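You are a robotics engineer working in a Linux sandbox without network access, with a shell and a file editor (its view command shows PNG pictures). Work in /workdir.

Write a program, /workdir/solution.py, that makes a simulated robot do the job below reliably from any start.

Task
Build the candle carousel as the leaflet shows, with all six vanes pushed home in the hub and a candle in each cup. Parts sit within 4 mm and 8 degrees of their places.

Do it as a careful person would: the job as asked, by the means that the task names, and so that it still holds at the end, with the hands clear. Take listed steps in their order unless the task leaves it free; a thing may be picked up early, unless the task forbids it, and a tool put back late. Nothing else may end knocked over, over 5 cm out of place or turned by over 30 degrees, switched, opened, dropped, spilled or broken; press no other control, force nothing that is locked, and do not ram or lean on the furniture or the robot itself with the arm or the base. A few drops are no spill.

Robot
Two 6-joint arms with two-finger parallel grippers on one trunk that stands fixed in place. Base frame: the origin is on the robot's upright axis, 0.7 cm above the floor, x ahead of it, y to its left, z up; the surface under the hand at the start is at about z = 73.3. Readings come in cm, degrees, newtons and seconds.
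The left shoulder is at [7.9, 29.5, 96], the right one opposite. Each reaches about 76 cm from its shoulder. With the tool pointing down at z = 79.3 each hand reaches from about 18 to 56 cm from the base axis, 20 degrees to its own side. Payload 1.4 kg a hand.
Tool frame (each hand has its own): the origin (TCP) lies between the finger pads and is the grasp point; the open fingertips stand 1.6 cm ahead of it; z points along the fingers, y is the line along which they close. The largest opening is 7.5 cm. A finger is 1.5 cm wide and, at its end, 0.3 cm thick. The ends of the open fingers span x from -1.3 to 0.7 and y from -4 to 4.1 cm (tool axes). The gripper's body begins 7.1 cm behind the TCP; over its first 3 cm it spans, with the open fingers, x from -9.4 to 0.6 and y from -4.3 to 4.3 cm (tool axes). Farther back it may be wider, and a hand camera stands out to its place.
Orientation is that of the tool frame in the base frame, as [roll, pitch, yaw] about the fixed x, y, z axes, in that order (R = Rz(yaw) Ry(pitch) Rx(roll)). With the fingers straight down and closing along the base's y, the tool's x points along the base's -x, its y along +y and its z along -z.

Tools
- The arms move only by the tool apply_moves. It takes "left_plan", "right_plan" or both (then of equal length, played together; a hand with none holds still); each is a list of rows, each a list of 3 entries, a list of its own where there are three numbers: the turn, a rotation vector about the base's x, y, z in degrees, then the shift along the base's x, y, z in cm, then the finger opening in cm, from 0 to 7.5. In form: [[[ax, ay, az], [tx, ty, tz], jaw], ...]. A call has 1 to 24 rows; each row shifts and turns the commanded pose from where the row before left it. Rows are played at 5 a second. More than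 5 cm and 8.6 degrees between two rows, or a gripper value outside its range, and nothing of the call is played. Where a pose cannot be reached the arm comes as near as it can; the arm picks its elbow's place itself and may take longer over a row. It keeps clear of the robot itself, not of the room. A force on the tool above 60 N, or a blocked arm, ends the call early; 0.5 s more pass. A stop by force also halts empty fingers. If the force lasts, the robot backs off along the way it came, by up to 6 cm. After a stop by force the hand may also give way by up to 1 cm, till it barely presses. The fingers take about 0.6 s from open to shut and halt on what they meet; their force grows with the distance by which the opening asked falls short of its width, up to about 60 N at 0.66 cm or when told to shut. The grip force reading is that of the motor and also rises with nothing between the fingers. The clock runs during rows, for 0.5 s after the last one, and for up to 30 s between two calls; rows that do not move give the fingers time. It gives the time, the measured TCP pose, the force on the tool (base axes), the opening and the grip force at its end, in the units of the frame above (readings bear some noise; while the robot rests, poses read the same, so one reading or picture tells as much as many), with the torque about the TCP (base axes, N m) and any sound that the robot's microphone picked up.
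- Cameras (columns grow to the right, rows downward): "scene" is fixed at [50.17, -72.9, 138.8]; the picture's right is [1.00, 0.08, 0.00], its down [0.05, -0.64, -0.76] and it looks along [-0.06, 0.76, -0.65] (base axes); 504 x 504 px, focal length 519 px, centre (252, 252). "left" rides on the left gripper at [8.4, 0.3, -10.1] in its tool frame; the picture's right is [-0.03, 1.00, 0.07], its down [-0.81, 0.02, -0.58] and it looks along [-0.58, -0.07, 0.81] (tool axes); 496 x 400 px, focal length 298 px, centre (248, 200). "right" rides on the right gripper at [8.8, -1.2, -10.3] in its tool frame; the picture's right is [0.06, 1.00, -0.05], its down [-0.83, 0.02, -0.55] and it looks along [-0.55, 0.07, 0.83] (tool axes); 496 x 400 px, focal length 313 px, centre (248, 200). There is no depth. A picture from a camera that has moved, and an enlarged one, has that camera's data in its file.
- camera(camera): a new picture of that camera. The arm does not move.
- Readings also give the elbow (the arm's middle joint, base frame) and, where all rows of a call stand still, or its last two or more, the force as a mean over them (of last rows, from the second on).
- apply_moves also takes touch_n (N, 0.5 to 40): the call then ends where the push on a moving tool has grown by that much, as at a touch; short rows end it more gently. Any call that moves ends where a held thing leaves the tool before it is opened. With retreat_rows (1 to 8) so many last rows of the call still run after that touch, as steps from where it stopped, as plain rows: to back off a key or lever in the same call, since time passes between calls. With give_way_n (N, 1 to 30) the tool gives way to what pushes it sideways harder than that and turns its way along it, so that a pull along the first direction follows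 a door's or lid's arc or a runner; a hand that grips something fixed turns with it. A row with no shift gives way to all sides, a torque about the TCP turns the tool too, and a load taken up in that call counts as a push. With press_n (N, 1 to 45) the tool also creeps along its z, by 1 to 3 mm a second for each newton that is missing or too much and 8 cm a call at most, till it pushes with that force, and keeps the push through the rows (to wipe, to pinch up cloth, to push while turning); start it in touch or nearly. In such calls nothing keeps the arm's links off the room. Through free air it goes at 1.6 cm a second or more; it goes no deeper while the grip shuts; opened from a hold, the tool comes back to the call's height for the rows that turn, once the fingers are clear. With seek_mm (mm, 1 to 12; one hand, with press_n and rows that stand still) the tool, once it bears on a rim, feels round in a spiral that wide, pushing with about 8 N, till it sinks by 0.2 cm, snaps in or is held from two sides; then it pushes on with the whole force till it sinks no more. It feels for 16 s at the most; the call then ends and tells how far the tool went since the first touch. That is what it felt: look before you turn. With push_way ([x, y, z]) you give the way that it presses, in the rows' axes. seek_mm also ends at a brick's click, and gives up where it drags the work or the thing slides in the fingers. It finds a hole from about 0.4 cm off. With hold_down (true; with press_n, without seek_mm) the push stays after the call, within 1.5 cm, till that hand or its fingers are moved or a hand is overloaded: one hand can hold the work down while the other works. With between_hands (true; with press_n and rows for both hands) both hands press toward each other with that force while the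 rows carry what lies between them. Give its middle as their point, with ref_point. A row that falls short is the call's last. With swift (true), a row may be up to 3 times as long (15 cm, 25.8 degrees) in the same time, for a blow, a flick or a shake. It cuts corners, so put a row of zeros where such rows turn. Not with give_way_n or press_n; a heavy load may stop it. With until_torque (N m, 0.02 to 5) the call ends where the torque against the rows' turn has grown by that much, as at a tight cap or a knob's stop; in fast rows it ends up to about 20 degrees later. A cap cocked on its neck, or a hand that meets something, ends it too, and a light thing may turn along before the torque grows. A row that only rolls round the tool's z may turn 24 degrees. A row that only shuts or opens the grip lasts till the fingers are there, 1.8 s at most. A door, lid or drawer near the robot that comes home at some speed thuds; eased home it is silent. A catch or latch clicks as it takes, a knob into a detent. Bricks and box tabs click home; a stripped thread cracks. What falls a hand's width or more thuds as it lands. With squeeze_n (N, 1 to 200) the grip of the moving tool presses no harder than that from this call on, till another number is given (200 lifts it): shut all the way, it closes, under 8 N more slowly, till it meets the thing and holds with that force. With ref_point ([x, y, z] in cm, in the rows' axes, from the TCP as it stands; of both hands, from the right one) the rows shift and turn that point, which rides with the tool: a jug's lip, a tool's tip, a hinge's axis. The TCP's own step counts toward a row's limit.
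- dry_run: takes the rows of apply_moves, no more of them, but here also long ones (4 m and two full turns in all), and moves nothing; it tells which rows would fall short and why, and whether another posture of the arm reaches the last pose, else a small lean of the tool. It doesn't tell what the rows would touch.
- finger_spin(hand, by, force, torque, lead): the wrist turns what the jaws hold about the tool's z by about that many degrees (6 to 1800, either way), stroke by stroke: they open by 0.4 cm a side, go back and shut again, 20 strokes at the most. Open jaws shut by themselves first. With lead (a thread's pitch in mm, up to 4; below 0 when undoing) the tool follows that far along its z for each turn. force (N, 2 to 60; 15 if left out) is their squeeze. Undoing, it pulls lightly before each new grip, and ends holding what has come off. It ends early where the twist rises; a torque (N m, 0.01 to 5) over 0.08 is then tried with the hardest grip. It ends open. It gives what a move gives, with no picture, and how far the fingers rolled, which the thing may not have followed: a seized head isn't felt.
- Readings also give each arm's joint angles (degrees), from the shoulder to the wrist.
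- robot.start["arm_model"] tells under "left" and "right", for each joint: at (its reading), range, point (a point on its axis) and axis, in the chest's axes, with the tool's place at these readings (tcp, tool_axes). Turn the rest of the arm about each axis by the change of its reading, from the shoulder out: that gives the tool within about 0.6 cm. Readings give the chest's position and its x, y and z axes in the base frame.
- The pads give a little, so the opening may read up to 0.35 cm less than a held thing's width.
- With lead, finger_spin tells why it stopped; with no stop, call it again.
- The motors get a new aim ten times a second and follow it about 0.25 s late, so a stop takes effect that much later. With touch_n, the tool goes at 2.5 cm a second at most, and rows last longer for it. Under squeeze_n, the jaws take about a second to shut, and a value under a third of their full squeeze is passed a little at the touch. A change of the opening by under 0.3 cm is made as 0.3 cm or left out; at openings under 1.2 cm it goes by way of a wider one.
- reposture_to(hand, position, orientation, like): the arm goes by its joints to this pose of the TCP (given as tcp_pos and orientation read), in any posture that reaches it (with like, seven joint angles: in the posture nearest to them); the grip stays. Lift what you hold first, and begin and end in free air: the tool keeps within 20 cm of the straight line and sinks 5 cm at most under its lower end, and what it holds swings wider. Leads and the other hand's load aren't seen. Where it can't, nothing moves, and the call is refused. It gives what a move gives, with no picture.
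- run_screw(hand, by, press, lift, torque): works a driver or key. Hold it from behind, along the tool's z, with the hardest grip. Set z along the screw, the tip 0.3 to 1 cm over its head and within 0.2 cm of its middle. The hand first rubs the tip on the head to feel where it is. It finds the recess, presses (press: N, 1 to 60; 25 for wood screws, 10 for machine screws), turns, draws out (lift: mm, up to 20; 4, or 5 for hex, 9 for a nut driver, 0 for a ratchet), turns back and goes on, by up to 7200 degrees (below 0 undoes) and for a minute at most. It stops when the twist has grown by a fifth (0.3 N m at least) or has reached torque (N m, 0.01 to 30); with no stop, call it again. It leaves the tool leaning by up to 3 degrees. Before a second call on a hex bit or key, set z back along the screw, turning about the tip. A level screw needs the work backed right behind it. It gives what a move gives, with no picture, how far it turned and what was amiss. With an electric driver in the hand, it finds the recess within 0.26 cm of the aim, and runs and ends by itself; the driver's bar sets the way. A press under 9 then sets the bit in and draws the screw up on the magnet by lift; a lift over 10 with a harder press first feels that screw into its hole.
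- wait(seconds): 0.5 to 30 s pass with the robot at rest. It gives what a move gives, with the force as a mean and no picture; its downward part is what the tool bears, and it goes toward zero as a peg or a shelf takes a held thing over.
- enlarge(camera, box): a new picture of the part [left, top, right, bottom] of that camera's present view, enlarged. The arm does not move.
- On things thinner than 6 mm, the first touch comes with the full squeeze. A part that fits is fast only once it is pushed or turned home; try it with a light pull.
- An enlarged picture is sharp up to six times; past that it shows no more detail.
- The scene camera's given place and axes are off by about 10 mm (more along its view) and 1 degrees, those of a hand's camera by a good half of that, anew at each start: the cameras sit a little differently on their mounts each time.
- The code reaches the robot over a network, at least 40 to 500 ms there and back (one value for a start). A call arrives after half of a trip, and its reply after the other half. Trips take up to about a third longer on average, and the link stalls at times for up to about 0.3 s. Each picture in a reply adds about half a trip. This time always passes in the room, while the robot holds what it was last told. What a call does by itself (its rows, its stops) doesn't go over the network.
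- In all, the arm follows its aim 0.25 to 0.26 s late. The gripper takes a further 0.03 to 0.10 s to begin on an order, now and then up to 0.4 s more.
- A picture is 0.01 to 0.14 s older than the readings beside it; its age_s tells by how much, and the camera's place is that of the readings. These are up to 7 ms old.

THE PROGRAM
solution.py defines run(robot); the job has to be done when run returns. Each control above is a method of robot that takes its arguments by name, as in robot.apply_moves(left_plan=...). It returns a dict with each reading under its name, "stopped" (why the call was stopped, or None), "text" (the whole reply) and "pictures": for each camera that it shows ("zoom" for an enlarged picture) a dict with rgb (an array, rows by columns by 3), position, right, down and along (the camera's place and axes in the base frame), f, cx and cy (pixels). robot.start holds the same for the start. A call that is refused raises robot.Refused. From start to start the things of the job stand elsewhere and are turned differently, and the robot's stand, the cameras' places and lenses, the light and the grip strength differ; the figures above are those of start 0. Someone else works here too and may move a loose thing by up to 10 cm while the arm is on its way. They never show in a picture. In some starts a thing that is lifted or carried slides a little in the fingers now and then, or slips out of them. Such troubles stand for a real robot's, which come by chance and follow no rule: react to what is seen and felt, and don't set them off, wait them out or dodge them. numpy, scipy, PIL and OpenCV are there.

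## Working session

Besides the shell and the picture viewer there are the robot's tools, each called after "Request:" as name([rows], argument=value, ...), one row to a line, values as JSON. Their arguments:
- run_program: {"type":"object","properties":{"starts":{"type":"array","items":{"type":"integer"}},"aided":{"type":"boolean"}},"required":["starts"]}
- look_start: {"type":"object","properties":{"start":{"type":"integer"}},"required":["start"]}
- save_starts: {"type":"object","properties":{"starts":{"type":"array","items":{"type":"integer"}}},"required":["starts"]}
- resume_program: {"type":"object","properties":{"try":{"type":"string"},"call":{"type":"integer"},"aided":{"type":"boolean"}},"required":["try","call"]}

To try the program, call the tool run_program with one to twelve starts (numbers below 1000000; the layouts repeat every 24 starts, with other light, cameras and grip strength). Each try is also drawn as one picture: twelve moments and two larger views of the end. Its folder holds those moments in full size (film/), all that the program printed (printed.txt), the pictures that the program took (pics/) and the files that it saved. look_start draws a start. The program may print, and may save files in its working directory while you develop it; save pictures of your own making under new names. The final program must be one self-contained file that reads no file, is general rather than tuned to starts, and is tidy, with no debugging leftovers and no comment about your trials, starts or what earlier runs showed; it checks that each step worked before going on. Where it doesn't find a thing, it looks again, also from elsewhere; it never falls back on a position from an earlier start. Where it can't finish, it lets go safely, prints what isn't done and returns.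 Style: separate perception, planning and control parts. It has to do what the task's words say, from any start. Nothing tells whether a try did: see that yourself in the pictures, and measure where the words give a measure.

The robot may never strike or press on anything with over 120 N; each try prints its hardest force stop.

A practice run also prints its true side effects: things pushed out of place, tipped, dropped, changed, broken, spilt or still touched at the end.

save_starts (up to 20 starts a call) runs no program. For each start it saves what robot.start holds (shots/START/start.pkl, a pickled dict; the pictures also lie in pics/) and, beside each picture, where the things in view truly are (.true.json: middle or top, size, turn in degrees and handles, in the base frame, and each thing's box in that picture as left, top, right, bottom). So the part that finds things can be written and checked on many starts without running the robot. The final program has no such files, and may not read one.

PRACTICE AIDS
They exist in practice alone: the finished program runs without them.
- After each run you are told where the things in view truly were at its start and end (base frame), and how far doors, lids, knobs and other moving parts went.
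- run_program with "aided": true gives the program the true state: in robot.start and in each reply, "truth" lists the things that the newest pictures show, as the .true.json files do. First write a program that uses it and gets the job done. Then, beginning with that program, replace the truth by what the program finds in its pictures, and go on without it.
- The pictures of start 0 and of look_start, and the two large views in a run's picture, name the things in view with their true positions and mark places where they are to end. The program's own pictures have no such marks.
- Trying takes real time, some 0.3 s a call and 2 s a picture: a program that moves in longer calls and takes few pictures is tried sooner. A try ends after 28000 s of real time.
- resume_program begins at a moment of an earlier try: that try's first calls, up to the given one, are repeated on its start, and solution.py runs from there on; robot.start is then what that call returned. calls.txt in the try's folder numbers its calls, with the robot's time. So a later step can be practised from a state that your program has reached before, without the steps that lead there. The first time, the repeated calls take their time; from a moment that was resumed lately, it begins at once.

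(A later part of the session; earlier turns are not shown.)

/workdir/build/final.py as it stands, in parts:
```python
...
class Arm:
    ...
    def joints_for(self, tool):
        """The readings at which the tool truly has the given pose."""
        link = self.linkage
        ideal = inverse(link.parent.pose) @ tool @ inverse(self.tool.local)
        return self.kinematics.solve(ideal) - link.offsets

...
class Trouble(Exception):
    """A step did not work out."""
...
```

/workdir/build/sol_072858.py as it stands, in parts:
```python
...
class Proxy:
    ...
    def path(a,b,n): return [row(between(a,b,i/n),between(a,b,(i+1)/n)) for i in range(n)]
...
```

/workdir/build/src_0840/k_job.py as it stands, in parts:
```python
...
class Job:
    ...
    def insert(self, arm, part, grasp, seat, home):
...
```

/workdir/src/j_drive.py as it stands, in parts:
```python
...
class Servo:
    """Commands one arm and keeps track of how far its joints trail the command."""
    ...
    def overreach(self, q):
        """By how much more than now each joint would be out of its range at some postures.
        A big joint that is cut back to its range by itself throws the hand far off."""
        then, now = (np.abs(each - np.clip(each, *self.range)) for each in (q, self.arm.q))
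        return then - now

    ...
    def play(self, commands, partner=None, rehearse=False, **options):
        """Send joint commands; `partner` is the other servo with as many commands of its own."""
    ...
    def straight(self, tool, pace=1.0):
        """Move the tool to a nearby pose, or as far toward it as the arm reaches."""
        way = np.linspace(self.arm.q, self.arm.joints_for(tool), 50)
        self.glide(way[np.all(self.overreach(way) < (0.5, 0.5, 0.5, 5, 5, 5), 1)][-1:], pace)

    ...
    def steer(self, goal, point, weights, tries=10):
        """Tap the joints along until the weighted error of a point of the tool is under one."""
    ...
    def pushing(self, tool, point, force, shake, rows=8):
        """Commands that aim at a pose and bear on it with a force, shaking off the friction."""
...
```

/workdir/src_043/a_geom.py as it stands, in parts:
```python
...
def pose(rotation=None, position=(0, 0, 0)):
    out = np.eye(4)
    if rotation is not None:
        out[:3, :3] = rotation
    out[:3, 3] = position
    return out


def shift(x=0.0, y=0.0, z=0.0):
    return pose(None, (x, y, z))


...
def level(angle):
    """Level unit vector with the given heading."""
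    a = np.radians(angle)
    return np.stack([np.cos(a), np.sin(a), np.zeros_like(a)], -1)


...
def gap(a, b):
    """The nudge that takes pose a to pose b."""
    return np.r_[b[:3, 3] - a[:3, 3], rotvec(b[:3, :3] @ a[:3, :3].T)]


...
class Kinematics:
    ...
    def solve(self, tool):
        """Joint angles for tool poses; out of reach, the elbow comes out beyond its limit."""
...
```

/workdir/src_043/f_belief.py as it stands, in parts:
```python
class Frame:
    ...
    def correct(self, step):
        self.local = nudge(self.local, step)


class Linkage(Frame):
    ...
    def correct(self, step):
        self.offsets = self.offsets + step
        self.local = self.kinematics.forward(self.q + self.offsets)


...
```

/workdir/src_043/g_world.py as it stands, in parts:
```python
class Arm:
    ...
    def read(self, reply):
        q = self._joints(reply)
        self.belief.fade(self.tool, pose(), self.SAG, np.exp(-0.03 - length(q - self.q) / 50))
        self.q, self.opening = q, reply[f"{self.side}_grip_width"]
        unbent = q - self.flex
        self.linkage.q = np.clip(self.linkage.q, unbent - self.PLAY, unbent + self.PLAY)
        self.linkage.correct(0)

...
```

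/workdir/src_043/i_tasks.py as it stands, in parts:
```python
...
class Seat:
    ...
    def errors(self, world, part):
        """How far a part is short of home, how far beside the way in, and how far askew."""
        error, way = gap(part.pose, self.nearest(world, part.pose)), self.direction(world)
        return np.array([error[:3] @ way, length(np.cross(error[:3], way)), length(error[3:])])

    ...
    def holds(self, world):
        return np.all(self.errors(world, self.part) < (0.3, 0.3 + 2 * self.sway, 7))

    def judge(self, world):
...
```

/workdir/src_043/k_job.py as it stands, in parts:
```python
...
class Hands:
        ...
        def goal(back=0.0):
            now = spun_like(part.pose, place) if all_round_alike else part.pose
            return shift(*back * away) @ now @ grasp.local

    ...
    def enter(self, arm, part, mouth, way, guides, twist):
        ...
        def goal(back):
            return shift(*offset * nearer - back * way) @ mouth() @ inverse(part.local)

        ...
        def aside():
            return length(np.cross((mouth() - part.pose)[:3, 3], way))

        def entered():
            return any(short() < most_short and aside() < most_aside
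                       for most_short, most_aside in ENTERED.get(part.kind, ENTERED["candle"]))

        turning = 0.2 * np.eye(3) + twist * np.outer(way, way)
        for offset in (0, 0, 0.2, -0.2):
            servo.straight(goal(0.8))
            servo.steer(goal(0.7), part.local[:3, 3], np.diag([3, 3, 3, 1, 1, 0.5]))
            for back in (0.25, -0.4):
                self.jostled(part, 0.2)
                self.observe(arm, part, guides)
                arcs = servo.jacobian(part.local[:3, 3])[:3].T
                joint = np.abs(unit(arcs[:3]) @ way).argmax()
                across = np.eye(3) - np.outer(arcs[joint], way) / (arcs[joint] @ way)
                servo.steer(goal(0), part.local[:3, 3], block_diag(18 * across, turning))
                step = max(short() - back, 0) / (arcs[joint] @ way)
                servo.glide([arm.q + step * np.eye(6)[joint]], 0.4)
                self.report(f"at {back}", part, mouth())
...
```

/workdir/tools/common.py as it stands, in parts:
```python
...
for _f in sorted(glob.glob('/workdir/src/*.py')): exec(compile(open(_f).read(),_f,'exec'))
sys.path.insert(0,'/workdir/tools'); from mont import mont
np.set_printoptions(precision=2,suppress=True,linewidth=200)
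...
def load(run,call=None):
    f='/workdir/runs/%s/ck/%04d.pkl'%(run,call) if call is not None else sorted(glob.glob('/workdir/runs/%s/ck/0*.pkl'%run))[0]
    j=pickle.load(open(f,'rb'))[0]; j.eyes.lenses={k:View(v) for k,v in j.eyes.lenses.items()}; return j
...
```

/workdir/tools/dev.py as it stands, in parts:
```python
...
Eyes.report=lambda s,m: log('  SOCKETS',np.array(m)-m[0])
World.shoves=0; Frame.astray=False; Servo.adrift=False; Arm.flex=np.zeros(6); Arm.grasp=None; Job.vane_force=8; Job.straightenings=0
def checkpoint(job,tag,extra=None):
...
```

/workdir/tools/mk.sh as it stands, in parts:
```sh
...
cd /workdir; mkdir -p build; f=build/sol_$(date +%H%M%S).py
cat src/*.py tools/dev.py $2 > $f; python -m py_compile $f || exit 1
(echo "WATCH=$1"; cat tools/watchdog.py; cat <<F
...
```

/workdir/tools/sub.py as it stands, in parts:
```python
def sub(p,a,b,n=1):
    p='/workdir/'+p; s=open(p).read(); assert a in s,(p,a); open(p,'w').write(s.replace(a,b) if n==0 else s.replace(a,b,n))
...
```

```bash
cd /workdir && python - <<'EOF'
import sys; sys.path.insert(0,'/workdir/tools')
from sub import *
sub('src/i_tasks.py','''        return np.all(self.errors(world, self.part) < (0.3, 0.3 + 2 * self.sway, 7))
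''','''        short, aside, askew = self.errors(world, self.part)
        return -0.7 < short < 0.3 and aside < 0.3 + 2 * self.sway and askew < 7
''')
sub('tools/dev.py','World.shoves=0;','World.shoves=0; Servo.range=(np.array([-109.5,-87.5,21.8,-87.5,-87.5,-117.5]),np.array([109.5,117.5,174.5,87.5,87.5,117.5]));')
EOF
cat > /tmp/t.py <<'EOF'
exec(open('/workdir/tools/common.py').read())
j=load('034_start240'); w=j.world; L=w.arms[0]; K=L.kinematics
class R:
    class Refused(Exception): pass
    def dry_run(s,**k): return {'text':''}
    def apply_moves(s,**k):
        r={'text':'','stopped':None}
        for a in w.arms:
            q=K.solve(S.sent) if a is L else a.q
            r[a.side+'_joint angles']=np.insert(q*a.SIGNS[a.side]+(0,0,0,0,90,0),2,0); r[a.side+'_grip_width']=1
        return r
L.q=np.array([-32,38,46,59,-2,-7.]); L.linkage.q=L.q.copy(); L.linkage.correct(0); L.flex=np.zeros(6)
S=Servo(R(),w,L); g=shift(*3*level(-32)-0.7*Z)@L.tool.pose
S.straight(g); print('straight',L.q,gap(L.tool.pose,g))
S.steer(g,np.zeros(3),np.diag([18,18,0,.2,.2,.2])); print('steer',L.q,gap(L.tool.pose,g))
try: S.play(S.pushing(g,np.zeros(3),-1.5*Z,1.5)); print('push',L.q,gap(L.tool.pose,g))
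except NoWay as e: print('refused:',e)
S.play(S.pushing(L.tool.pose,np.zeros(3),0*Z,0)); print('release',L.q,gap(L.tool.pose,g))
S.straight(shift(z=2.5)@L.tool.pose); print('out',L.q,gap(L.tool.pose,g))
S.straight(L.tool.pose@shift(z=-4)); print('back',L.q,gap(L.tool.pose,g))
EOF
python /tmp/t.py
```

```text
straight [-31.98  51.45  21.77  69.85  -2.01  -6.98] [ 0.63 -0.36 -0.64 -0.01 -0.02  0.02]
steer [-31.98  51.45  21.77  68.01  -2.01  -6.98] [ 0.03  0.03 -0.96  0.98  1.53  0.02]
refused: the left arm does not reach
release [-32.    51.36  21.79  68.01  -2.01  -6.98] [ 0.03  0.03 -0.96  0.98  1.53  0.02]
out [-32.    51.36  21.78  68.01  -2.01  -6.98] [ 0.03  0.03 -0.96  0.98  1.53  0.02]
back [-32.    51.39  21.77  68.41  -2.01  -6.98] [ 0.16 -0.05 -0.89  0.76  1.19  0.02]
```

```bash
cd /workdir && grep -n "out of reach\")" src/k_job.py; python - <<'EOF'
import sys; sys.path.insert(0,'/workdir/tools')
from sub import *
sub('src/k_job.py','''        for offset in (0, 0, 0.2, -0.2):
            servo.straight(goal(0.8))
''','''        for offset in (0, 0, 0.2, -0.2):
            if servo.overreach(arm.joints_for(goal(1.5)))[:3].max() > 0:
                raise Trouble(f"the seat of the {part.kind} is out of reach")
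            servo.straight(goal(0.8))
''')
EOF
timeout 500 tools/mocks.sh 034_start240/ 034_start247/ 034_start251/ 034_start259/; python tools/final.py; diff solution.py build/final_043.py | grep -c '^[<>]'
```

```text
034_start240/ 1 built 1 rows 5032 pics 350 
034_start247/ 1 built 1 rows 5383 pics 361 
034_start251/ 1 built 1 rows 5373 pics 367 
034_start259/ 1 built 1 rows 5072 pics 353 
2866 lines, longest 100
unused ['run']
undefined set()
33
```

```bash
cd /workdir && cp solution.py build/final_046.py && cp -r src src_046
```

```text
(no output)
```

Request:
run_program(starts=[755,779,756,757,758,760,761,762,764,765,766,767])

```text
start 755: the program ran to its end; ended at 1868 s after 1529 calls; force stops 0; side effects: none; picture: runs/046_start755/film.png
truly, at the start (base frame, cm): carousel turntable middle [53.0, 22.1, 84.7], turned -155.0 degrees; carousel post middle [56.8, 34.9, 83.8], turned 125.0 degrees; carousel post middle [57.0, 29.1, 83.8], turned 124.0 degrees; carousel bridge middle [38.3, 4.9, 76.0], turned 85.0 degrees; vane hub middle [45.2, 16.5, 77.8], turned -154.0 degrees; carousel vane middle [34.2, -16.6, 76.0], turned 129.0 degrees; carousel vane middle [48.7, -18.6, 77.2], turned -88.0 degrees; carousel vane middle [59.4, -13.5, 76.6], turned 15.0 degrees; carousel vane middle [37.2, -36.6, 76.0], turned 179.0 degrees; carousel vane middle [39.5, -25.7, 76.0], turned -4.0 degrees; carousel vane middle [61.2, -32.8, 76.0], turned 31.0 degrees; carousel candle middle [65.2, 17.6, 75.7], turned 100.0 degrees; carousel candle middle [33.1, 41.0, 77.2], turned 60.0 degrees; carousel candle middle [36.0, 33.1, 78.1], turned -71.0 degrees; carousel candle middle [62.2, 24.5, 78.1], turned 40.0 degrees; carousel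 project board middle [48.2, -0.3, 75.8], turned -88.0 degrees
truly, at the end (base frame, cm): carousel turntable middle [51.1, -0.2, 86.7], turned -66.0 degrees; carousel post middle [50.8, 6.7, 83.8], turned 104.0 degrees; carousel post middle [51.2, -7.1, 83.8], turned 114.0 degrees; carousel bridge middle [51.0, -0.2, 91.1], turned 92.0 degrees; vane hub middle [51.1, -0.3, 96.2], turned 149.0 degrees; carousel vane middle [51.0, -7.1, 95.1], turned -91.0 degrees; carousel vane middle [57.1, 3.0, 95.1], turned 29.0 degrees; carousel vane middle [57.0, -3.8, 95.1], turned -31.0 degrees; carousel vane middle [45.2, 3.2, 95.1], turned 149.0 degrees; carousel vane middle [45.1, -3.6, 95.1], turned -151.0 degrees; carousel vane middle [51.2, 6.6, 95.1], turned 89.0 degrees; carousel candle middle [45.0, 4.6, 80.0], turned 135.0 degrees; carousel candle middle [56.8, 4.9, 80.0], turned 30.0 degrees; carousel candle middle [57.1, -5.0, 80.0], turned -90.0 degrees; carousel candle middle [45.3, -5.4, 80.0], turned -52.0 degrees
Setback: the fingers do not get to the candle.
Setback: the fingers do not get to the candle.
Setback: the fingers do not get to the candle.
Setback: the fingers do not get to the candle.
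Setback: the vane is not where it was.
The carousel is built.

start 779: the program ran to its end; ended at 2361 s after 1776 calls; force stops 0; side effects: none; picture: runs/046_start779/film.png
truly, at the start (base frame, cm): carousel turntable middle [53.0, 22.1, 84.7], turned -155.0 degrees; carousel post middle [56.8, 34.9, 83.8], turned 125.0 degrees; carousel post middle [57.0, 29.1, 83.8], turned 124.0 degrees; carousel bridge middle [38.3, 4.9, 76.0], turned 85.0 degrees; vane hub middle [45.2, 16.5, 77.8], turned -154.0 degrees; carousel vane middle [34.2, -16.6, 76.0], turned 129.0 degrees; carousel vane middle [48.7, -18.6, 77.2], turned -88.0 degrees; carousel vane middle [59.4, -13.5, 76.6], turned 15.0 degrees; carousel vane middle [37.2, -36.6, 76.0], turned 179.0 degrees; carousel vane middle [39.5, -25.7, 76.0], turned -4.0 degrees; carousel vane middle [61.2, -32.8, 76.0], turned 31.0 degrees; carousel candle middle [65.8, 17.6, 76.1], turned 121.0 degrees; carousel candle middle [33.1, 41.0, 77.2], turned 60.0 degrees; carousel candle middle [36.0, 33.1, 78.1], turned -71.0 degrees; carousel candle middle [62.2, 24.5, 78.1], turned 40.0 degrees; carousel project board middle [48.2, -0.3, 75.8], turned -88.0 degrees
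truly, at the end (base frame, cm): carousel turntable middle [50.1, 0.4, 86.7], turned 21.0 degrees; carousel post middle [49.8, 7.3, 83.8], turned 100.0 degrees; carousel post middle [50.3, -6.5, 83.8], turned 105.0 degrees; carousel bridge middle [50.0, 0.4, 91.1], turned 92.0 degrees; vane hub middle [50.1, 0.4, 96.2], turned 149.0 degrees; carousel vane middle [50.0, -6.5, 95.1], turned -91.0 degrees; carousel vane middle [56.1, 3.7, 95.1], turned 29.0 degrees; carousel vane middle [56.0, -3.1, 95.1], turned -31.0 degrees; carousel vane middle [44.2, 3.8, 95.1], turned 149.0 degrees; carousel vane middle [44.1, -3.0, 95.1], turned -151.0 degrees; carousel vane middle [50.2, 7.2, 95.1], turned 89.0 degrees; carousel candle middle [43.9, 5.1, 80.0], turned -79.0 degrees; carousel candle middle [55.8, 5.6, 80.0], turned 4.0 degrees; carousel candle middle [56.1, -4.4, 80.0], turned -84.0 degrees; carousel candle middle [44.2, -4.7, 80.0], turned -50.0 degrees
Setback: the fingers do not get to the candle.
Setback: the fingers do not get to the candle.
Setback: the fingers do not get to the candle.
Setback: the fingers do not get to the candle.
Setback: the fingers do not get to the candle.
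Setback: the fingers do not get to the candle.
Setback: the fingers do not get to the candle.
Setback: the fingers do not get to the candle.
Setback: the vane has moved.
The carousel is built.

start 756: the program ran to its end; ended at 1585 s after 1380 calls; force stops 0; side effects: none; picture: runs/046_start756/film.png
truly, at the start (base frame, cm): carousel turntable middle [50.4, 28.2, 84.1], turned -177.0 degrees; carousel post middle [51.7, 43.3, 83.2], turned 69.0 degrees; carousel post middle [52.1, 37.6, 83.2], turned 136.0 degrees; carousel bridge middle [34.3, 12.8, 75.4], turned 93.0 degrees; vane hub middle [38.6, 26.9, 77.2], turned 104.0 degrees; carousel vane middle [34.4, -12.8, 75.5], turned -45.0 degrees; carousel vane middle [46.6, -11.6, 76.7], turned 99.0 degrees; carousel vane middle [62.5, -9.5, 74.7], turned -85.0 degrees; carousel vane middle [35.2, -24.0, 76.0], turned 172.0 degrees; carousel vane middle [47.9, -25.5, 76.7], turned 78.0 degrees; carousel vane middle [56.1, -23.6, 76.7], turned -85.0 degrees; carousel candle middle [36.8, 41.2, 77.5], turned -9.0 degrees; carousel candle middle [51.7, 47.9, 77.5], turned 86.0 degrees; carousel candle middle [46.1, 47.2, 77.5], turned -66.0 degrees; carousel candle middle [29.5, 17.4, 77.5], turned 155.0 degrees
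truly, at the end (base frame, cm): carousel turntable middle [47.1, 7.3, 86.1], turned 46.0 degrees; carousel post middle [46.5, 14.1, 83.3], turned 55.0 degrees; carousel post middle [47.5, 0.4, 83.3], turned 80.0 degrees; carousel bridge middle [47.0, 7.3, 90.5], turned 94.0 degrees; vane hub middle [47.1, 7.3, 95.6], turned 29.0 degrees; carousel vane middle [47.0, 0.4, 94.5], turned -91.0 degrees; carousel vane middle [53.1, 10.6, 94.3], turned 29.0 degrees; carousel vane middle [47.2, 14.1, 94.5], turned 89.0 degrees; carousel vane middle [41.2, 10.8, 94.5], turned 149.0 degrees; carousel vane middle [53.0, 3.8, 94.5], turned -31.0 degrees; carousel vane middle [41.1, 3.9, 94.5], turned -151.0 degrees; carousel candle middle [53.3, 2.7, 79.4], turned -48.0 degrees; carousel candle middle [40.8, 11.9, 79.4], turned 111.0 degrees; carousel candle middle [41.4, 1.9, 79.4], turned 171.0 degrees; carousel candle middle [52.6, 12.7, 79.4], turned 164.0 degrees
The carousel is built.

start 757: the program ran to its end; ended at 1716 s after 1507 calls; force stops 0; side effects: none; picture: runs/046_start757/film.png
truly, at the start (base frame, cm): carousel turntable middle [47.8, 31.2, 83.6], turned 102.0 degrees; carousel post middle [57.2, 42.4, 82.6], turned -36.0 degrees; carousel post middle [56.6, 36.7, 82.6], turned 165.0 degrees; carousel bridge middle [33.2, 16.1, 74.9], turned 82.0 degrees; vane hub middle [37.3, 32.4, 76.6], turned 113.0 degrees; carousel vane middle [34.3, -7.4, 76.1], turned -93.0 degrees; carousel vane middle [27.8, 5.0, 74.1], turned -82.0 degrees; carousel vane middle [55.1, -6.6, 75.3], turned -4.0 degrees; carousel vane middle [30.8, -24.1, 75.1], turned -64.0 degrees; carousel vane middle [41.2, -23.3, 76.1], turned -96.0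 degrees; carousel vane middle [49.8, -24.2, 76.1], turned -96.0 degrees; carousel candle middle [51.4, 36.7, 76.9], turned 150.0 degrees; carousel candle middle [32.9, 37.9, 76.9], turned -126.0 degrees; carousel candle middle [51.2, 41.2, 76.9], turned -68.0 degrees; carousel candle middle [32.1, 50.7, 76.0], turned 122.0 degrees
truly, at the end (base frame, cm): carousel turntable middle [47.0, 8.5, 85.6], turned -111.0 degrees; carousel post middle [47.7, 15.3, 82.7], turned -51.0 degrees; carousel post middle [46.4, 1.6, 82.7], turned 157.0 degrees; carousel bridge middle [47.1, 8.4, 90.0], turned 85.0 degrees; vane hub middle [47.0, 8.5, 95.1], turned 111.0 degrees; carousel vane middle [44.5, 14.8, 93.9], turned 112.0 degrees; carousel vane middle [53.8, 7.4, 94.0], turned -9.0 degrees; carousel vane middle [51.3, 13.8, 94.0], turned 51.0 degrees; carousel vane middle [40.2, 9.5, 93.9], turned 172.0 degrees; carousel vane middle [49.5, 2.1, 94.0], turned -69.0 degrees; carousel vane middle [42.7, 3.1, 93.9], turned -128.0 degrees; carousel candle middle [40.7, 4.0, 78.8], turned 126.0 degrees; carousel candle middle [53.4, 12.8, 78.8], turned -164.0 degrees; carousel candle middle [41.5, 14.0, 78.9], turned -91.0 degrees; carousel candle middle [52.5, 2.9, 78.8], turned 72.0 degrees
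The carousel is built.

start 758: the program ran to its end; ended at 2085 s after 1476 calls; force stops 0; side effects: none; picture: runs/046_start758/film.png
truly, at the start (base frame, cm): carousel turntable middle [52.8, 16.1, 85.2], turned -36.0 degrees; carousel post middle [55.1, 34.2, 84.2], turned 6.0 degrees; carousel post middle [55.2, 28.4, 84.2], turned -73.0 degrees; carousel bridge middle [34.1, -3.7, 76.3], turned -66.0 degrees; vane hub middle [35.3, 17.6, 78.1], turned -44.0 degrees; carousel vane middle [36.4, -23.3, 76.3], turned 163.0 degrees; carousel vane middle [50.2, -19.8, 76.3], turned 54.0 degrees; carousel vane middle [61.6, -22.3, 76.3], turned -79.0 degrees; carousel vane middle [35.0, -39.5, 76.3], turned 95.0 degrees; carousel vane middle [47.3, -34.3, 77.6], turned -88.0 degrees; carousel vane middle [56.7, -40.0, 76.3], turned 50.0 degrees; carousel candle middle [59.7, 18.5, 78.4], turned 102.0 degrees; carousel candle middle [48.6, 33.7, 78.4], turned -150.0 degrees; carousel candle middle [58.3, 23.6, 78.4], turned 41.0 degrees; carousel candle middle [48.2, 38.9, 78.4], turned 164.0 degrees; carousel project board middle [46.4, -1.6, 76.1], turned -88.0 degrees
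truly, at the end (base frame, cm): carousel turntable middle [49.3, -1.4, 87.2], turned 135.0 degrees; carousel post middle [49.1, 5.6, 84.3], turned -16.0 degrees; carousel post middle [49.4, -8.5, 84.3], turned -90.0 degrees; carousel bridge middle [49.2, -1.4, 91.7], turned -88.0 degrees; vane hub middle [49.3, -1.4, 96.9], turned -89.0 degrees; carousel vane middle [49.4, -8.4, 95.8], turned -89.0 degrees; carousel vane middle [55.4, -4.8, 95.8], turned -29.0 degrees; carousel vane middle [43.2, 2.0, 95.7], turned 151.0 degrees; carousel vane middle [43.3, -5.0, 95.7], turned -149.0 degrees; carousel vane middle [55.3, 2.2, 95.8], turned 31.0 degrees; carousel vane middle [49.2, 5.6, 95.7], turned 91.0 degrees; carousel candle middle [55.1, 3.9, 80.4], turned 57.0 degrees; carousel candle middle [43.3, -6.7, 80.4], turned 158.0 degrees; carousel candle middle [43.1, 3.5, 80.3], turned -51.0 degrees; carousel candle middle [55.4, -6.3, 80.3], turned 78.0 degrees
Setback: the bridge is not where it was.
Setback: the bridge is not where it was.
The carousel is built.

start 760: the program ran to its end; ended at 1582 s after 1446 calls; force stops 0; side effects: none; picture: runs/046_start760/film.png
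truly, at the start (base frame, cm): carousel turntable middle [55.1, 20.9, 84.7], turned 164.0 degrees; carousel post middle [56.1, 41.8, 83.7], turned 52.0 degrees; carousel post middle [56.7, 36.0, 83.7], turned 120.0 degrees; carousel bridge middle [33.9, 19.0, 75.8], turned 71.0 degrees; vane hub middle [43.5, 25.1, 77.6], turned -131.0 degrees; carousel vane middle [41.0, -11.2, 77.0], turned -168.0 degrees; carousel vane middle [51.5, -13.1, 77.1], turned -85.0 degrees; carousel vane middle [58.3, -10.4, 76.0], turned -82.0 degrees; carousel vane middle [43.6, -25.7, 77.1], turned -93.0 degrees; carousel vane middle [52.8, -27.2, 77.1], turned -85.0 degrees; carousel vane middle [62.7, -29.5, 75.9], turned -176.0 degrees; carousel candle middle [41.3, 42.8, 77.9], turned -129.0 degrees; carousel candle middle [65.4, 13.5, 77.1], turned -21.0 degrees; carousel candle middle [61.9, 30.2, 77.9], turned 156.0 degrees; carousel candle middle [48.7, 48.4, 77.1], turned 172.0 degrees; carousel project board middle [49.7, 5.4, 75.6], turned -85.0 degrees
truly, at the end (base frame, cm): carousel turntable middle [52.4, 5.9, 86.8], turned -12.0 degrees; carousel post middle [51.7, 12.8, 83.8], turned 27.0 degrees; carousel post middle [53.1, -1.1, 83.8], turned 117.0 degrees; carousel bridge middle [52.4, 5.9, 91.2], turned 96.0 degrees; vane hub middle [52.4, 5.9, 96.5], turned 151.0 degrees; carousel vane middle [58.5, 2.5, 95.4], turned -29.0 degrees; carousel vane middle [58.4, 9.5, 95.4], turned 31.0 degrees; carousel vane middle [46.3, 9.3, 95.2], turned 151.0 degrees; carousel vane middle [52.5, -1.1, 95.4], turned -89.0 degrees; carousel vane middle [46.4, 2.3, 95.3], turned -149.0 degrees; carousel vane middle [52.3, 12.9, 95.2], turned 90.0 degrees; carousel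 candle middle [57.9, 11.5, 79.9], turned -176.0 degrees; carousel candle middle [45.8, 10.3, 79.9], turned -58.0 degrees; carousel candle middle [46.9, 0.2, 79.9], turned 89.0 degrees; carousel candle middle [58.9, 1.4, 79.9], turned 173.0 degrees
Setback: the hub is not where it was.
Setback: the hands find no place to pass the vane.
Setback: there is no way to grasp a vane.
Setback: the hands find no place to pass the vane.
Setback: there is no way to grasp a vane.
Setback: the vane or its seat is not where it should be.
The carousel is built.

start 761: the program ran to its end; ended at 1911 s after 1395 calls; force stops 0; side effects: none; picture: runs/046_start761/film.png
truly, at the start (base frame, cm): carousel turntable middle [59.7, 19.7, 84.7], turned -47.0 degrees; carousel post middle [62.5, 36.6, 83.7], turned -90.0 degrees; carousel post middle [62.1, 31.0, 83.7], turned 63.0 degrees; carousel bridge middle [38.6, 2.4, 76.0], turned 67.0 degrees; vane hub middle [46.1, 23.2, 77.8], turned -39.0 degrees; carousel vane middle [33.4, -21.0, 75.3], turned -86.0 degrees; carousel vane middle [49.5, -15.3, 77.3], turned -94.0 degrees; carousel vane middle [58.0, -15.9, 77.3], turned -94.0 degrees; carousel vane middle [38.2, -32.9, 76.0], turned -29.0 degrees; carousel vane middle [48.5, -29.0, 77.3], turned -94.0 degrees; carousel vane middle [57.3, -30.3, 77.3], turned 66.0 degrees; carousel candle middle [38.8, 34.1, 78.1], turned -11.0 degrees; carousel candle middle [37.5, 44.7, 77.2], turned 157.0 degrees; carousel candle middle [60.6, 43.9, 77.2], turned 14.0 degrees; carousel candle middle [40.9, 17.5, 78.1], turned 4.0 degrees; carousel project board middle [50.7, 2.8, 75.8], turned -94.0 degrees
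truly, at the end (base frame, cm): carousel turntable middle [53.4, 2.5, 86.6], turned 26.0 degrees; carousel post middle [53.9, 9.3, 83.8], turned -117.0 degrees; carousel post middle [52.8, -4.3, 83.8], turned 50.0 degrees; carousel bridge middle [53.3, 2.5, 91.0], turned 85.0 degrees; vane hub middle [53.4, 2.5, 96.1], turned -91.0 degrees; carousel vane middle [53.5, 9.3, 94.9], turned 89.0 degrees; carousel vane middle [59.3, 5.8, 95.0], turned 29.0 degrees; carousel vane middle [59.2, -1.0, 94.9], turned -31.0 degrees; carousel vane middle [47.5, 5.9, 95.0], turned 150.0 degrees; carousel vane middle [47.5, -0.8, 95.0], turned -150.0 degrees; carousel vane middle [53.3, -4.3, 95.0], turned -91.0 degrees; carousel candle middle [47.1, -1.9, 80.0], turned -59.0 degrees; carousel candle middle [59.6, 7.0, 80.0], turned 106.0 degrees; carousel candle middle [47.9, 7.9, 80.0], turned -27.0 degrees; carousel candle middle [58.8, -2.9, 80.0], turned -28.0 degrees
Setback: the vane has moved.
The carousel is built.

start 762: the program ran to its end; ended at 1545 s after 1421 calls; force stops 0; side effects: none; picture: runs/046_start762/film.png
truly, at the start (base frame, cm): carousel turntable middle [57.0, 24.2, 83.3], turned 60.0 degrees; carousel post middle [59.7, 41.4, 82.3], turned 82.0 degrees; carousel post middle [59.7, 35.9, 82.3], turned 70.0 degrees; carousel bridge middle [37.2, 21.8, 74.9], turned -101.0 degrees; vane hub middle [47.9, 20.7, 76.6], turned -175.0 degrees; carousel vane middle [34.8, 4.0, 74.6], turned 137.0 degrees; carousel vane middle [35.2, -20.9, 74.2], turned 85.0 degrees; carousel vane middle [52.9, -14.5, 74.9], turned 174.0 degrees; carousel vane middle [42.4, -22.0, 76.1], turned 82.0 degrees; carousel vane middle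 [50.9, -24.8, 76.1], turned 81.0 degrees; carousel vane middle [58.9, -23.4, 76.1], turned -90.0 degrees; carousel candle middle [35.6, 50.5, 76.0], turned 42.0 degrees; carousel candle middle [54.1, 45.6, 76.8], turned -75.0 degrees; carousel candle middle [54.0, 50.0, 76.0], turned -7.0 degrees; carousel candle middle [45.9, 44.7, 76.8], turned 170.0 degrees
truly, at the end (base frame, cm): carousel turntable middle [53.2, 7.7, 85.2], turned -153.0 degrees; carousel post middle [53.2, 14.4, 82.4], turned 64.0 degrees; carousel post middle [53.1, 1.1, 82.4], turned 51.0 degrees; carousel bridge middle [53.1, 7.7, 89.5], turned -90.0 degrees; vane hub middle [53.2, 7.7, 94.4], turned 89.0 degrees; carousel vane middle [59.0, 11.0, 93.3], turned 29.0 degrees; carousel vane middle [53.2, 14.4, 93.2], turned 90.0 degrees; carousel vane middle [53.1, 1.1, 93.3], turned -91.0 degrees; carousel vane middle [47.4, 4.4, 93.3], turned -151.0 degrees; carousel vane middle [58.9, 4.3, 93.4], turned -31.0 degrees; carousel vane middle [47.4, 11.1, 93.3], turned 150.0 degrees; carousel candle middle [58.9, 12.6, 78.7], turned -8.0 degrees; carousel candle middle [47.4, 12.6, 78.7], turned -154.0 degrees; carousel candle middle [47.4, 2.9, 78.7], turned -136.0 degrees; carousel candle middle [58.9, 2.9, 78.7], turned 178.0 degrees
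Setback: the left arm was stopped on its way.
The carousel is built.

start 764: the program ran to its end; ended at 1835 s after 1415 calls; force stops 0; side effects: none; picture: runs/046_start764/film.png
truly, at the start (base frame, cm): carousel turntable middle [52.5, 22.9, 85.5], turned -135.0 degrees; carousel post middle [55.9, 41.7, 84.5], turned -76.0 degrees; carousel post middle [56.4, 35.8, 84.5], turned -12.0 degrees; carousel bridge middle [30.4, 31.3, 76.2], turned -76.0 degrees; vane hub middle [39.0, 23.5, 78.3], turned -142.0 degrees; carousel vane middle [54.7, -14.3, 77.4], turned -21.0 degrees; carousel vane middle [34.2, 14.1, 76.4], turned 179.0 degrees; carousel vane middle [63.7, -10.4, 76.5], turned 113.0 degrees; carousel vane middle [38.6, -33.6, 76.5], turned 113.0 degrees; carousel vane middle [53.2, -28.6, 76.5], turned -88.0 degrees; carousel vane middle [61.0, -35.1, 76.4], turned -67.0 degrees; carousel candle middle [33.5, 5.9, 78.6], turned 170.0 degrees; carousel candle middle [40.9, 33.2, 78.6], turned -17.0 degrees; carousel candle middle [60.7, 41.1, 78.6], turned -125.0 degrees; carousel candle middle [59.7, 27.9, 78.6], turned 106.0 degrees; carousel project board middle [48.6, 4.8, 76.2], turned -86.0 degrees
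truly, at the end (base frame, cm): carousel turntable middle [50.7, 5.3, 87.6], turned 73.0 degrees; carousel post middle [50.1, 12.4, 84.6], turned -40.0 degrees; carousel post middle [51.4, -1.8, 84.6], turned -18.0 degrees; carousel bridge middle [50.7, 5.3, 92.2], turned -85.0 degrees; vane hub middle [50.7, 5.3, 97.5], turned 152.0 degrees; carousel vane middle [56.8, 9.0, 96.3], turned 32.0 degrees; carousel vane middle [44.6, 1.5, 96.2], turned -149.0 degrees; carousel vane middle [50.4, 12.4, 96.3], turned 92.0 degrees; carousel vane middle [57.0, 1.9, 96.2], turned -28.0 degrees; carousel vane middle [44.4, 8.6, 96.2], turned 152.0 degrees; carousel vane middle [50.9, -1.9, 96.2], turned -88.0 degrees; carousel candle middle [57.4, 0.6, 80.6], turned 166.0 degrees; carousel candle middle [56.5, 11.0, 80.6], turned -36.0 degrees; carousel candle middle [44.2, 9.9, 80.6], turned -104.0 degrees; carousel candle middle [45.1, -0.4, 80.6], turned 60.0 degrees
Setback: the vane has moved.
Setback: the vane is not where it was.
The carousel is built.

start 765: the program ran to its end; ended at 2365 s after 1663 calls; force stops 0; side effects: none; picture: runs/046_start765/film.png
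truly, at the start (base frame, cm): carousel turntable middle [50.9, 23.5, 84.1], turned 77.0 degrees; carousel post middle [53.0, 41.2, 83.2], turned -36.0 degrees; carousel post middle [52.8, 35.5, 83.2], turned -118.0 degrees; carousel bridge middle [29.8, 17.9, 75.6], turned 99.0 degrees; vane hub middle [41.0, 26.7, 77.3], turned -155.0 degrees; carousel vane middle [33.8, -10.3, 76.8], turned 88.0 degrees; carousel vane middle [43.1, -9.1, 76.8], turned -162.0 degrees; carousel vane middle [57.4, -13.2, 74.9], turned -92.0 degrees; carousel vane middle [33.2, -24.1, 76.8], turned -118.0 degrees; carousel vane middle [41.9, -24.1, 76.8], turned -92.0 degrees; carousel vane middle [53.2, -30.4, 75.6], turned 86.0 degrees; carousel candle middle [38.9, 37.9, 77.6], turned 43.0 degrees; carousel candle middle [56.0, 34.4, 77.6], turned 122.0 degrees; carousel candle middle [46.6, 49.4, 76.8], turned -126.0 degrees; carousel candle middle [47.1, 34.6, 77.6], turned -101.0 degrees; carousel project board middle [42.7, 7.3, 75.4], turned -92.0 degrees
truly, at the end (base frame, cm): carousel turntable middle [45.5, 7.2, 86.1], turned -142.0 degrees; carousel post middle [45.7, 13.9, 83.3], turned -61.0 degrees; carousel post middle [45.3, 0.4, 83.3], turned 174.0 degrees; carousel bridge middle [45.5, 7.2, 90.4], turned 88.0 degrees; vane hub middle [45.5, 7.2, 95.4], turned 148.0 degrees; carousel vane middle [51.3, 3.6, 94.4], turned -32.0 degrees; carousel vane middle [51.5, 10.4, 94.3], turned 28.0 degrees; carousel vane middle [45.7, 13.9, 94.2], turned 89.0 degrees; carousel vane middle [39.8, 10.7, 94.3], turned 148.0 degrees; carousel vane middle [39.6, 4.0, 94.3], turned -152.0 degrees; carousel vane middle [45.3, 0.4, 94.3], turned -92.0 degrees; carousel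 candle middle [51.1, 2.2, 79.5], turned 19.0 degrees; carousel candle middle [39.8, 12.2, 79.5], turned -101.0 degrees; carousel candle middle [51.4, 11.9, 79.5], turned -175.0 degrees; carousel candle middle [39.4, 2.6, 79.5], turned -151.0 degrees
Setback: the hands find no place to pass the vane.
Setback: the vane or its seat is not where it should be.
Setback: the fingers did not close on the vane.
Setback: the vane has moved.
Setback: the fingers did not close on the vane.
Setback: the fingers do not get to the vane.
The carousel is built.

start 766: the program ran to its end; ended at 1502 s after 1368 calls; force stops 0; side effects: none; picture: runs/046_start766/film.png
truly, at the start (base frame, cm): carousel turntable middle [65.7, 22.0, 83.3], turned 38.0 degrees; carousel post middle [67.2, 36.4, 82.4], turned 147.0 degrees; carousel post middle [66.6, 30.7, 82.4], turned -147.0 degrees; carousel bridge middle [42.7, 11.3, 74.6], turned -90.0 degrees; vane hub middle [52.8, 16.2, 76.4], turned 70.0 degrees; carousel vane middle [40.0, -13.2, 75.0], turned -32.0 degrees; carousel vane middle [52.2, -15.6, 75.9], turned -96.0 degrees; carousel vane middle [60.8, -16.5, 75.9], turned -96.0 degrees; carousel vane middle [38.7, -35.3, 74.6], turned -144.0 degrees; carousel vane middle [50.8, -29.5, 75.9], turned -96.0 degrees; carousel vane middle [62.6, -29.4, 74.6], turned -103.0 degrees; carousel candle middle [50.8, 32.5, 76.7], turned -121.0 degrees; carousel candle middle [47.8, 41.1, 76.7], turned 155.0 degrees; carousel candle middle [49.3, 23.8, 76.7], turned 131.0 degrees; carousel candle middle [52.7, 35.5, 76.7], turned -125.0 degrees; carousel project board middle [54.1, 2.6, 74.4], turned -96.0 degrees
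truly, at the end (base frame, cm): carousel turntable middle [56.9, 2.3, 85.4], turned -141.0 degrees; carousel post middle [57.6, 9.2, 82.5], turned 141.0 degrees; carousel post middle [56.2, -4.6, 82.5], turned -167.0 degrees; carousel bridge middle [56.9, 2.3, 89.8], turned -96.0 degrees; vane hub middle [56.8, 2.4, 94.9], turned 31.0 degrees; carousel vane middle [50.8, 5.7, 93.7], turned 151.0 degrees; carousel vane middle [62.8, 5.9, 93.8], turned 31.0 degrees; carousel vane middle [62.9, -1.0, 93.8], turned -29.0 degrees; carousel vane middle [50.9, -1.2, 93.7], turned -149.0 degrees; carousel vane middle [57.0, -4.5, 93.8], turned -89.0 degrees; carousel vane middle [56.8, 9.3, 93.7], turned 91.0 degrees; carousel candle middle [51.4, 7.9, 78.6], turned -159.0 degrees; carousel candle middle [63.4, 6.6, 78.6], turned 85.0 degrees; carousel candle middle [62.3, -3.3, 78.6], turned 114.0 degrees; carousel candle middle [50.5, -2.0, 78.6], turned 152.0 degrees
The carousel is built.

start 767: the program ran to its end; ended at 1853 s after 1478 calls; force stops 0; side effects: none; picture: runs/046_start767/film.png
truly, at the start (base frame, cm): carousel turntable middle [51.6, 26.3, 85.3], turned -53.0 degrees; carousel post middle [52.0, 44.7, 84.3], turned -11.0 degrees; carousel post middle [52.0, 38.7, 84.3], turned -15.0 degrees; carousel bridge middle [26.4, 21.4, 76.1], turned -96.0 degrees; vane hub middle [39.6, 25.9, 78.1], turned 20.0 degrees; carousel vane middle [31.4, -13.3, 76.5], turned 8.0 degrees; carousel vane middle [42.3, -8.9, 77.6], turned 99.0 degrees; carousel vane middle [51.1, -10.3, 77.6], turned -90.0 degrees; carousel vane middle [33.3, -26.2, 77.6], turned -62.0 degrees; carousel vane middle [42.2, -24.7, 77.6], turned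 -90.0 degrees; carousel vane middle [50.9, -26.4, 77.6], turned -53.0 degrees; carousel candle middle [27.3, 39.5, 78.4], turned -107.0 degrees; carousel candle middle [56.5, 33.4, 78.4], turned -39.0 degrees; carousel candle middle [26.7, 51.4, 77.5], turned 153.0 degrees; carousel candle middle [55.5, 45.3, 78.4], turned -26.0 degrees
truly, at the end (base frame, cm): carousel turntable middle [45.2, 8.5, 87.4], turned 5.0 degrees; carousel post middle [45.1, 15.7, 84.4], turned -30.0 degrees; carousel post middle [45.1, 1.4, 84.4], turned -84.0 degrees; carousel bridge middle [45.1, 8.6, 91.9], turned 90.0 degrees; vane hub middle [45.2, 8.5, 97.2], turned -90.0 degrees; carousel vane middle [45.2, 15.6, 95.9], turned 90.0 degrees; carousel vane middle [51.3, 4.9, 96.1], turned -30.0 degrees; carousel vane middle [51.3, 12.0, 96.1], turned 30.0 degrees; carousel vane middle [39.0, 12.1, 96.0], turned 150.0 degrees; carousel vane middle [45.1, 1.4, 96.0], turned -90.0 degrees; carousel vane middle [39.0, 5.0, 96.1], turned -150.0 degrees; carousel candle middle [51.3, 13.7, 80.4], turned -137.0 degrees; carousel candle middle [39.0, 3.5, 80.4], turned -54.0 degrees; carousel candle middle [51.3, 3.4, 80.4], turned 48.0 degrees; carousel candle middle [39.0, 13.7, 80.4], turned 76.0 degrees
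Setback: the bridge can't be seated as it is held.
Setback: the vane is not where it was.
The carousel is built.
```

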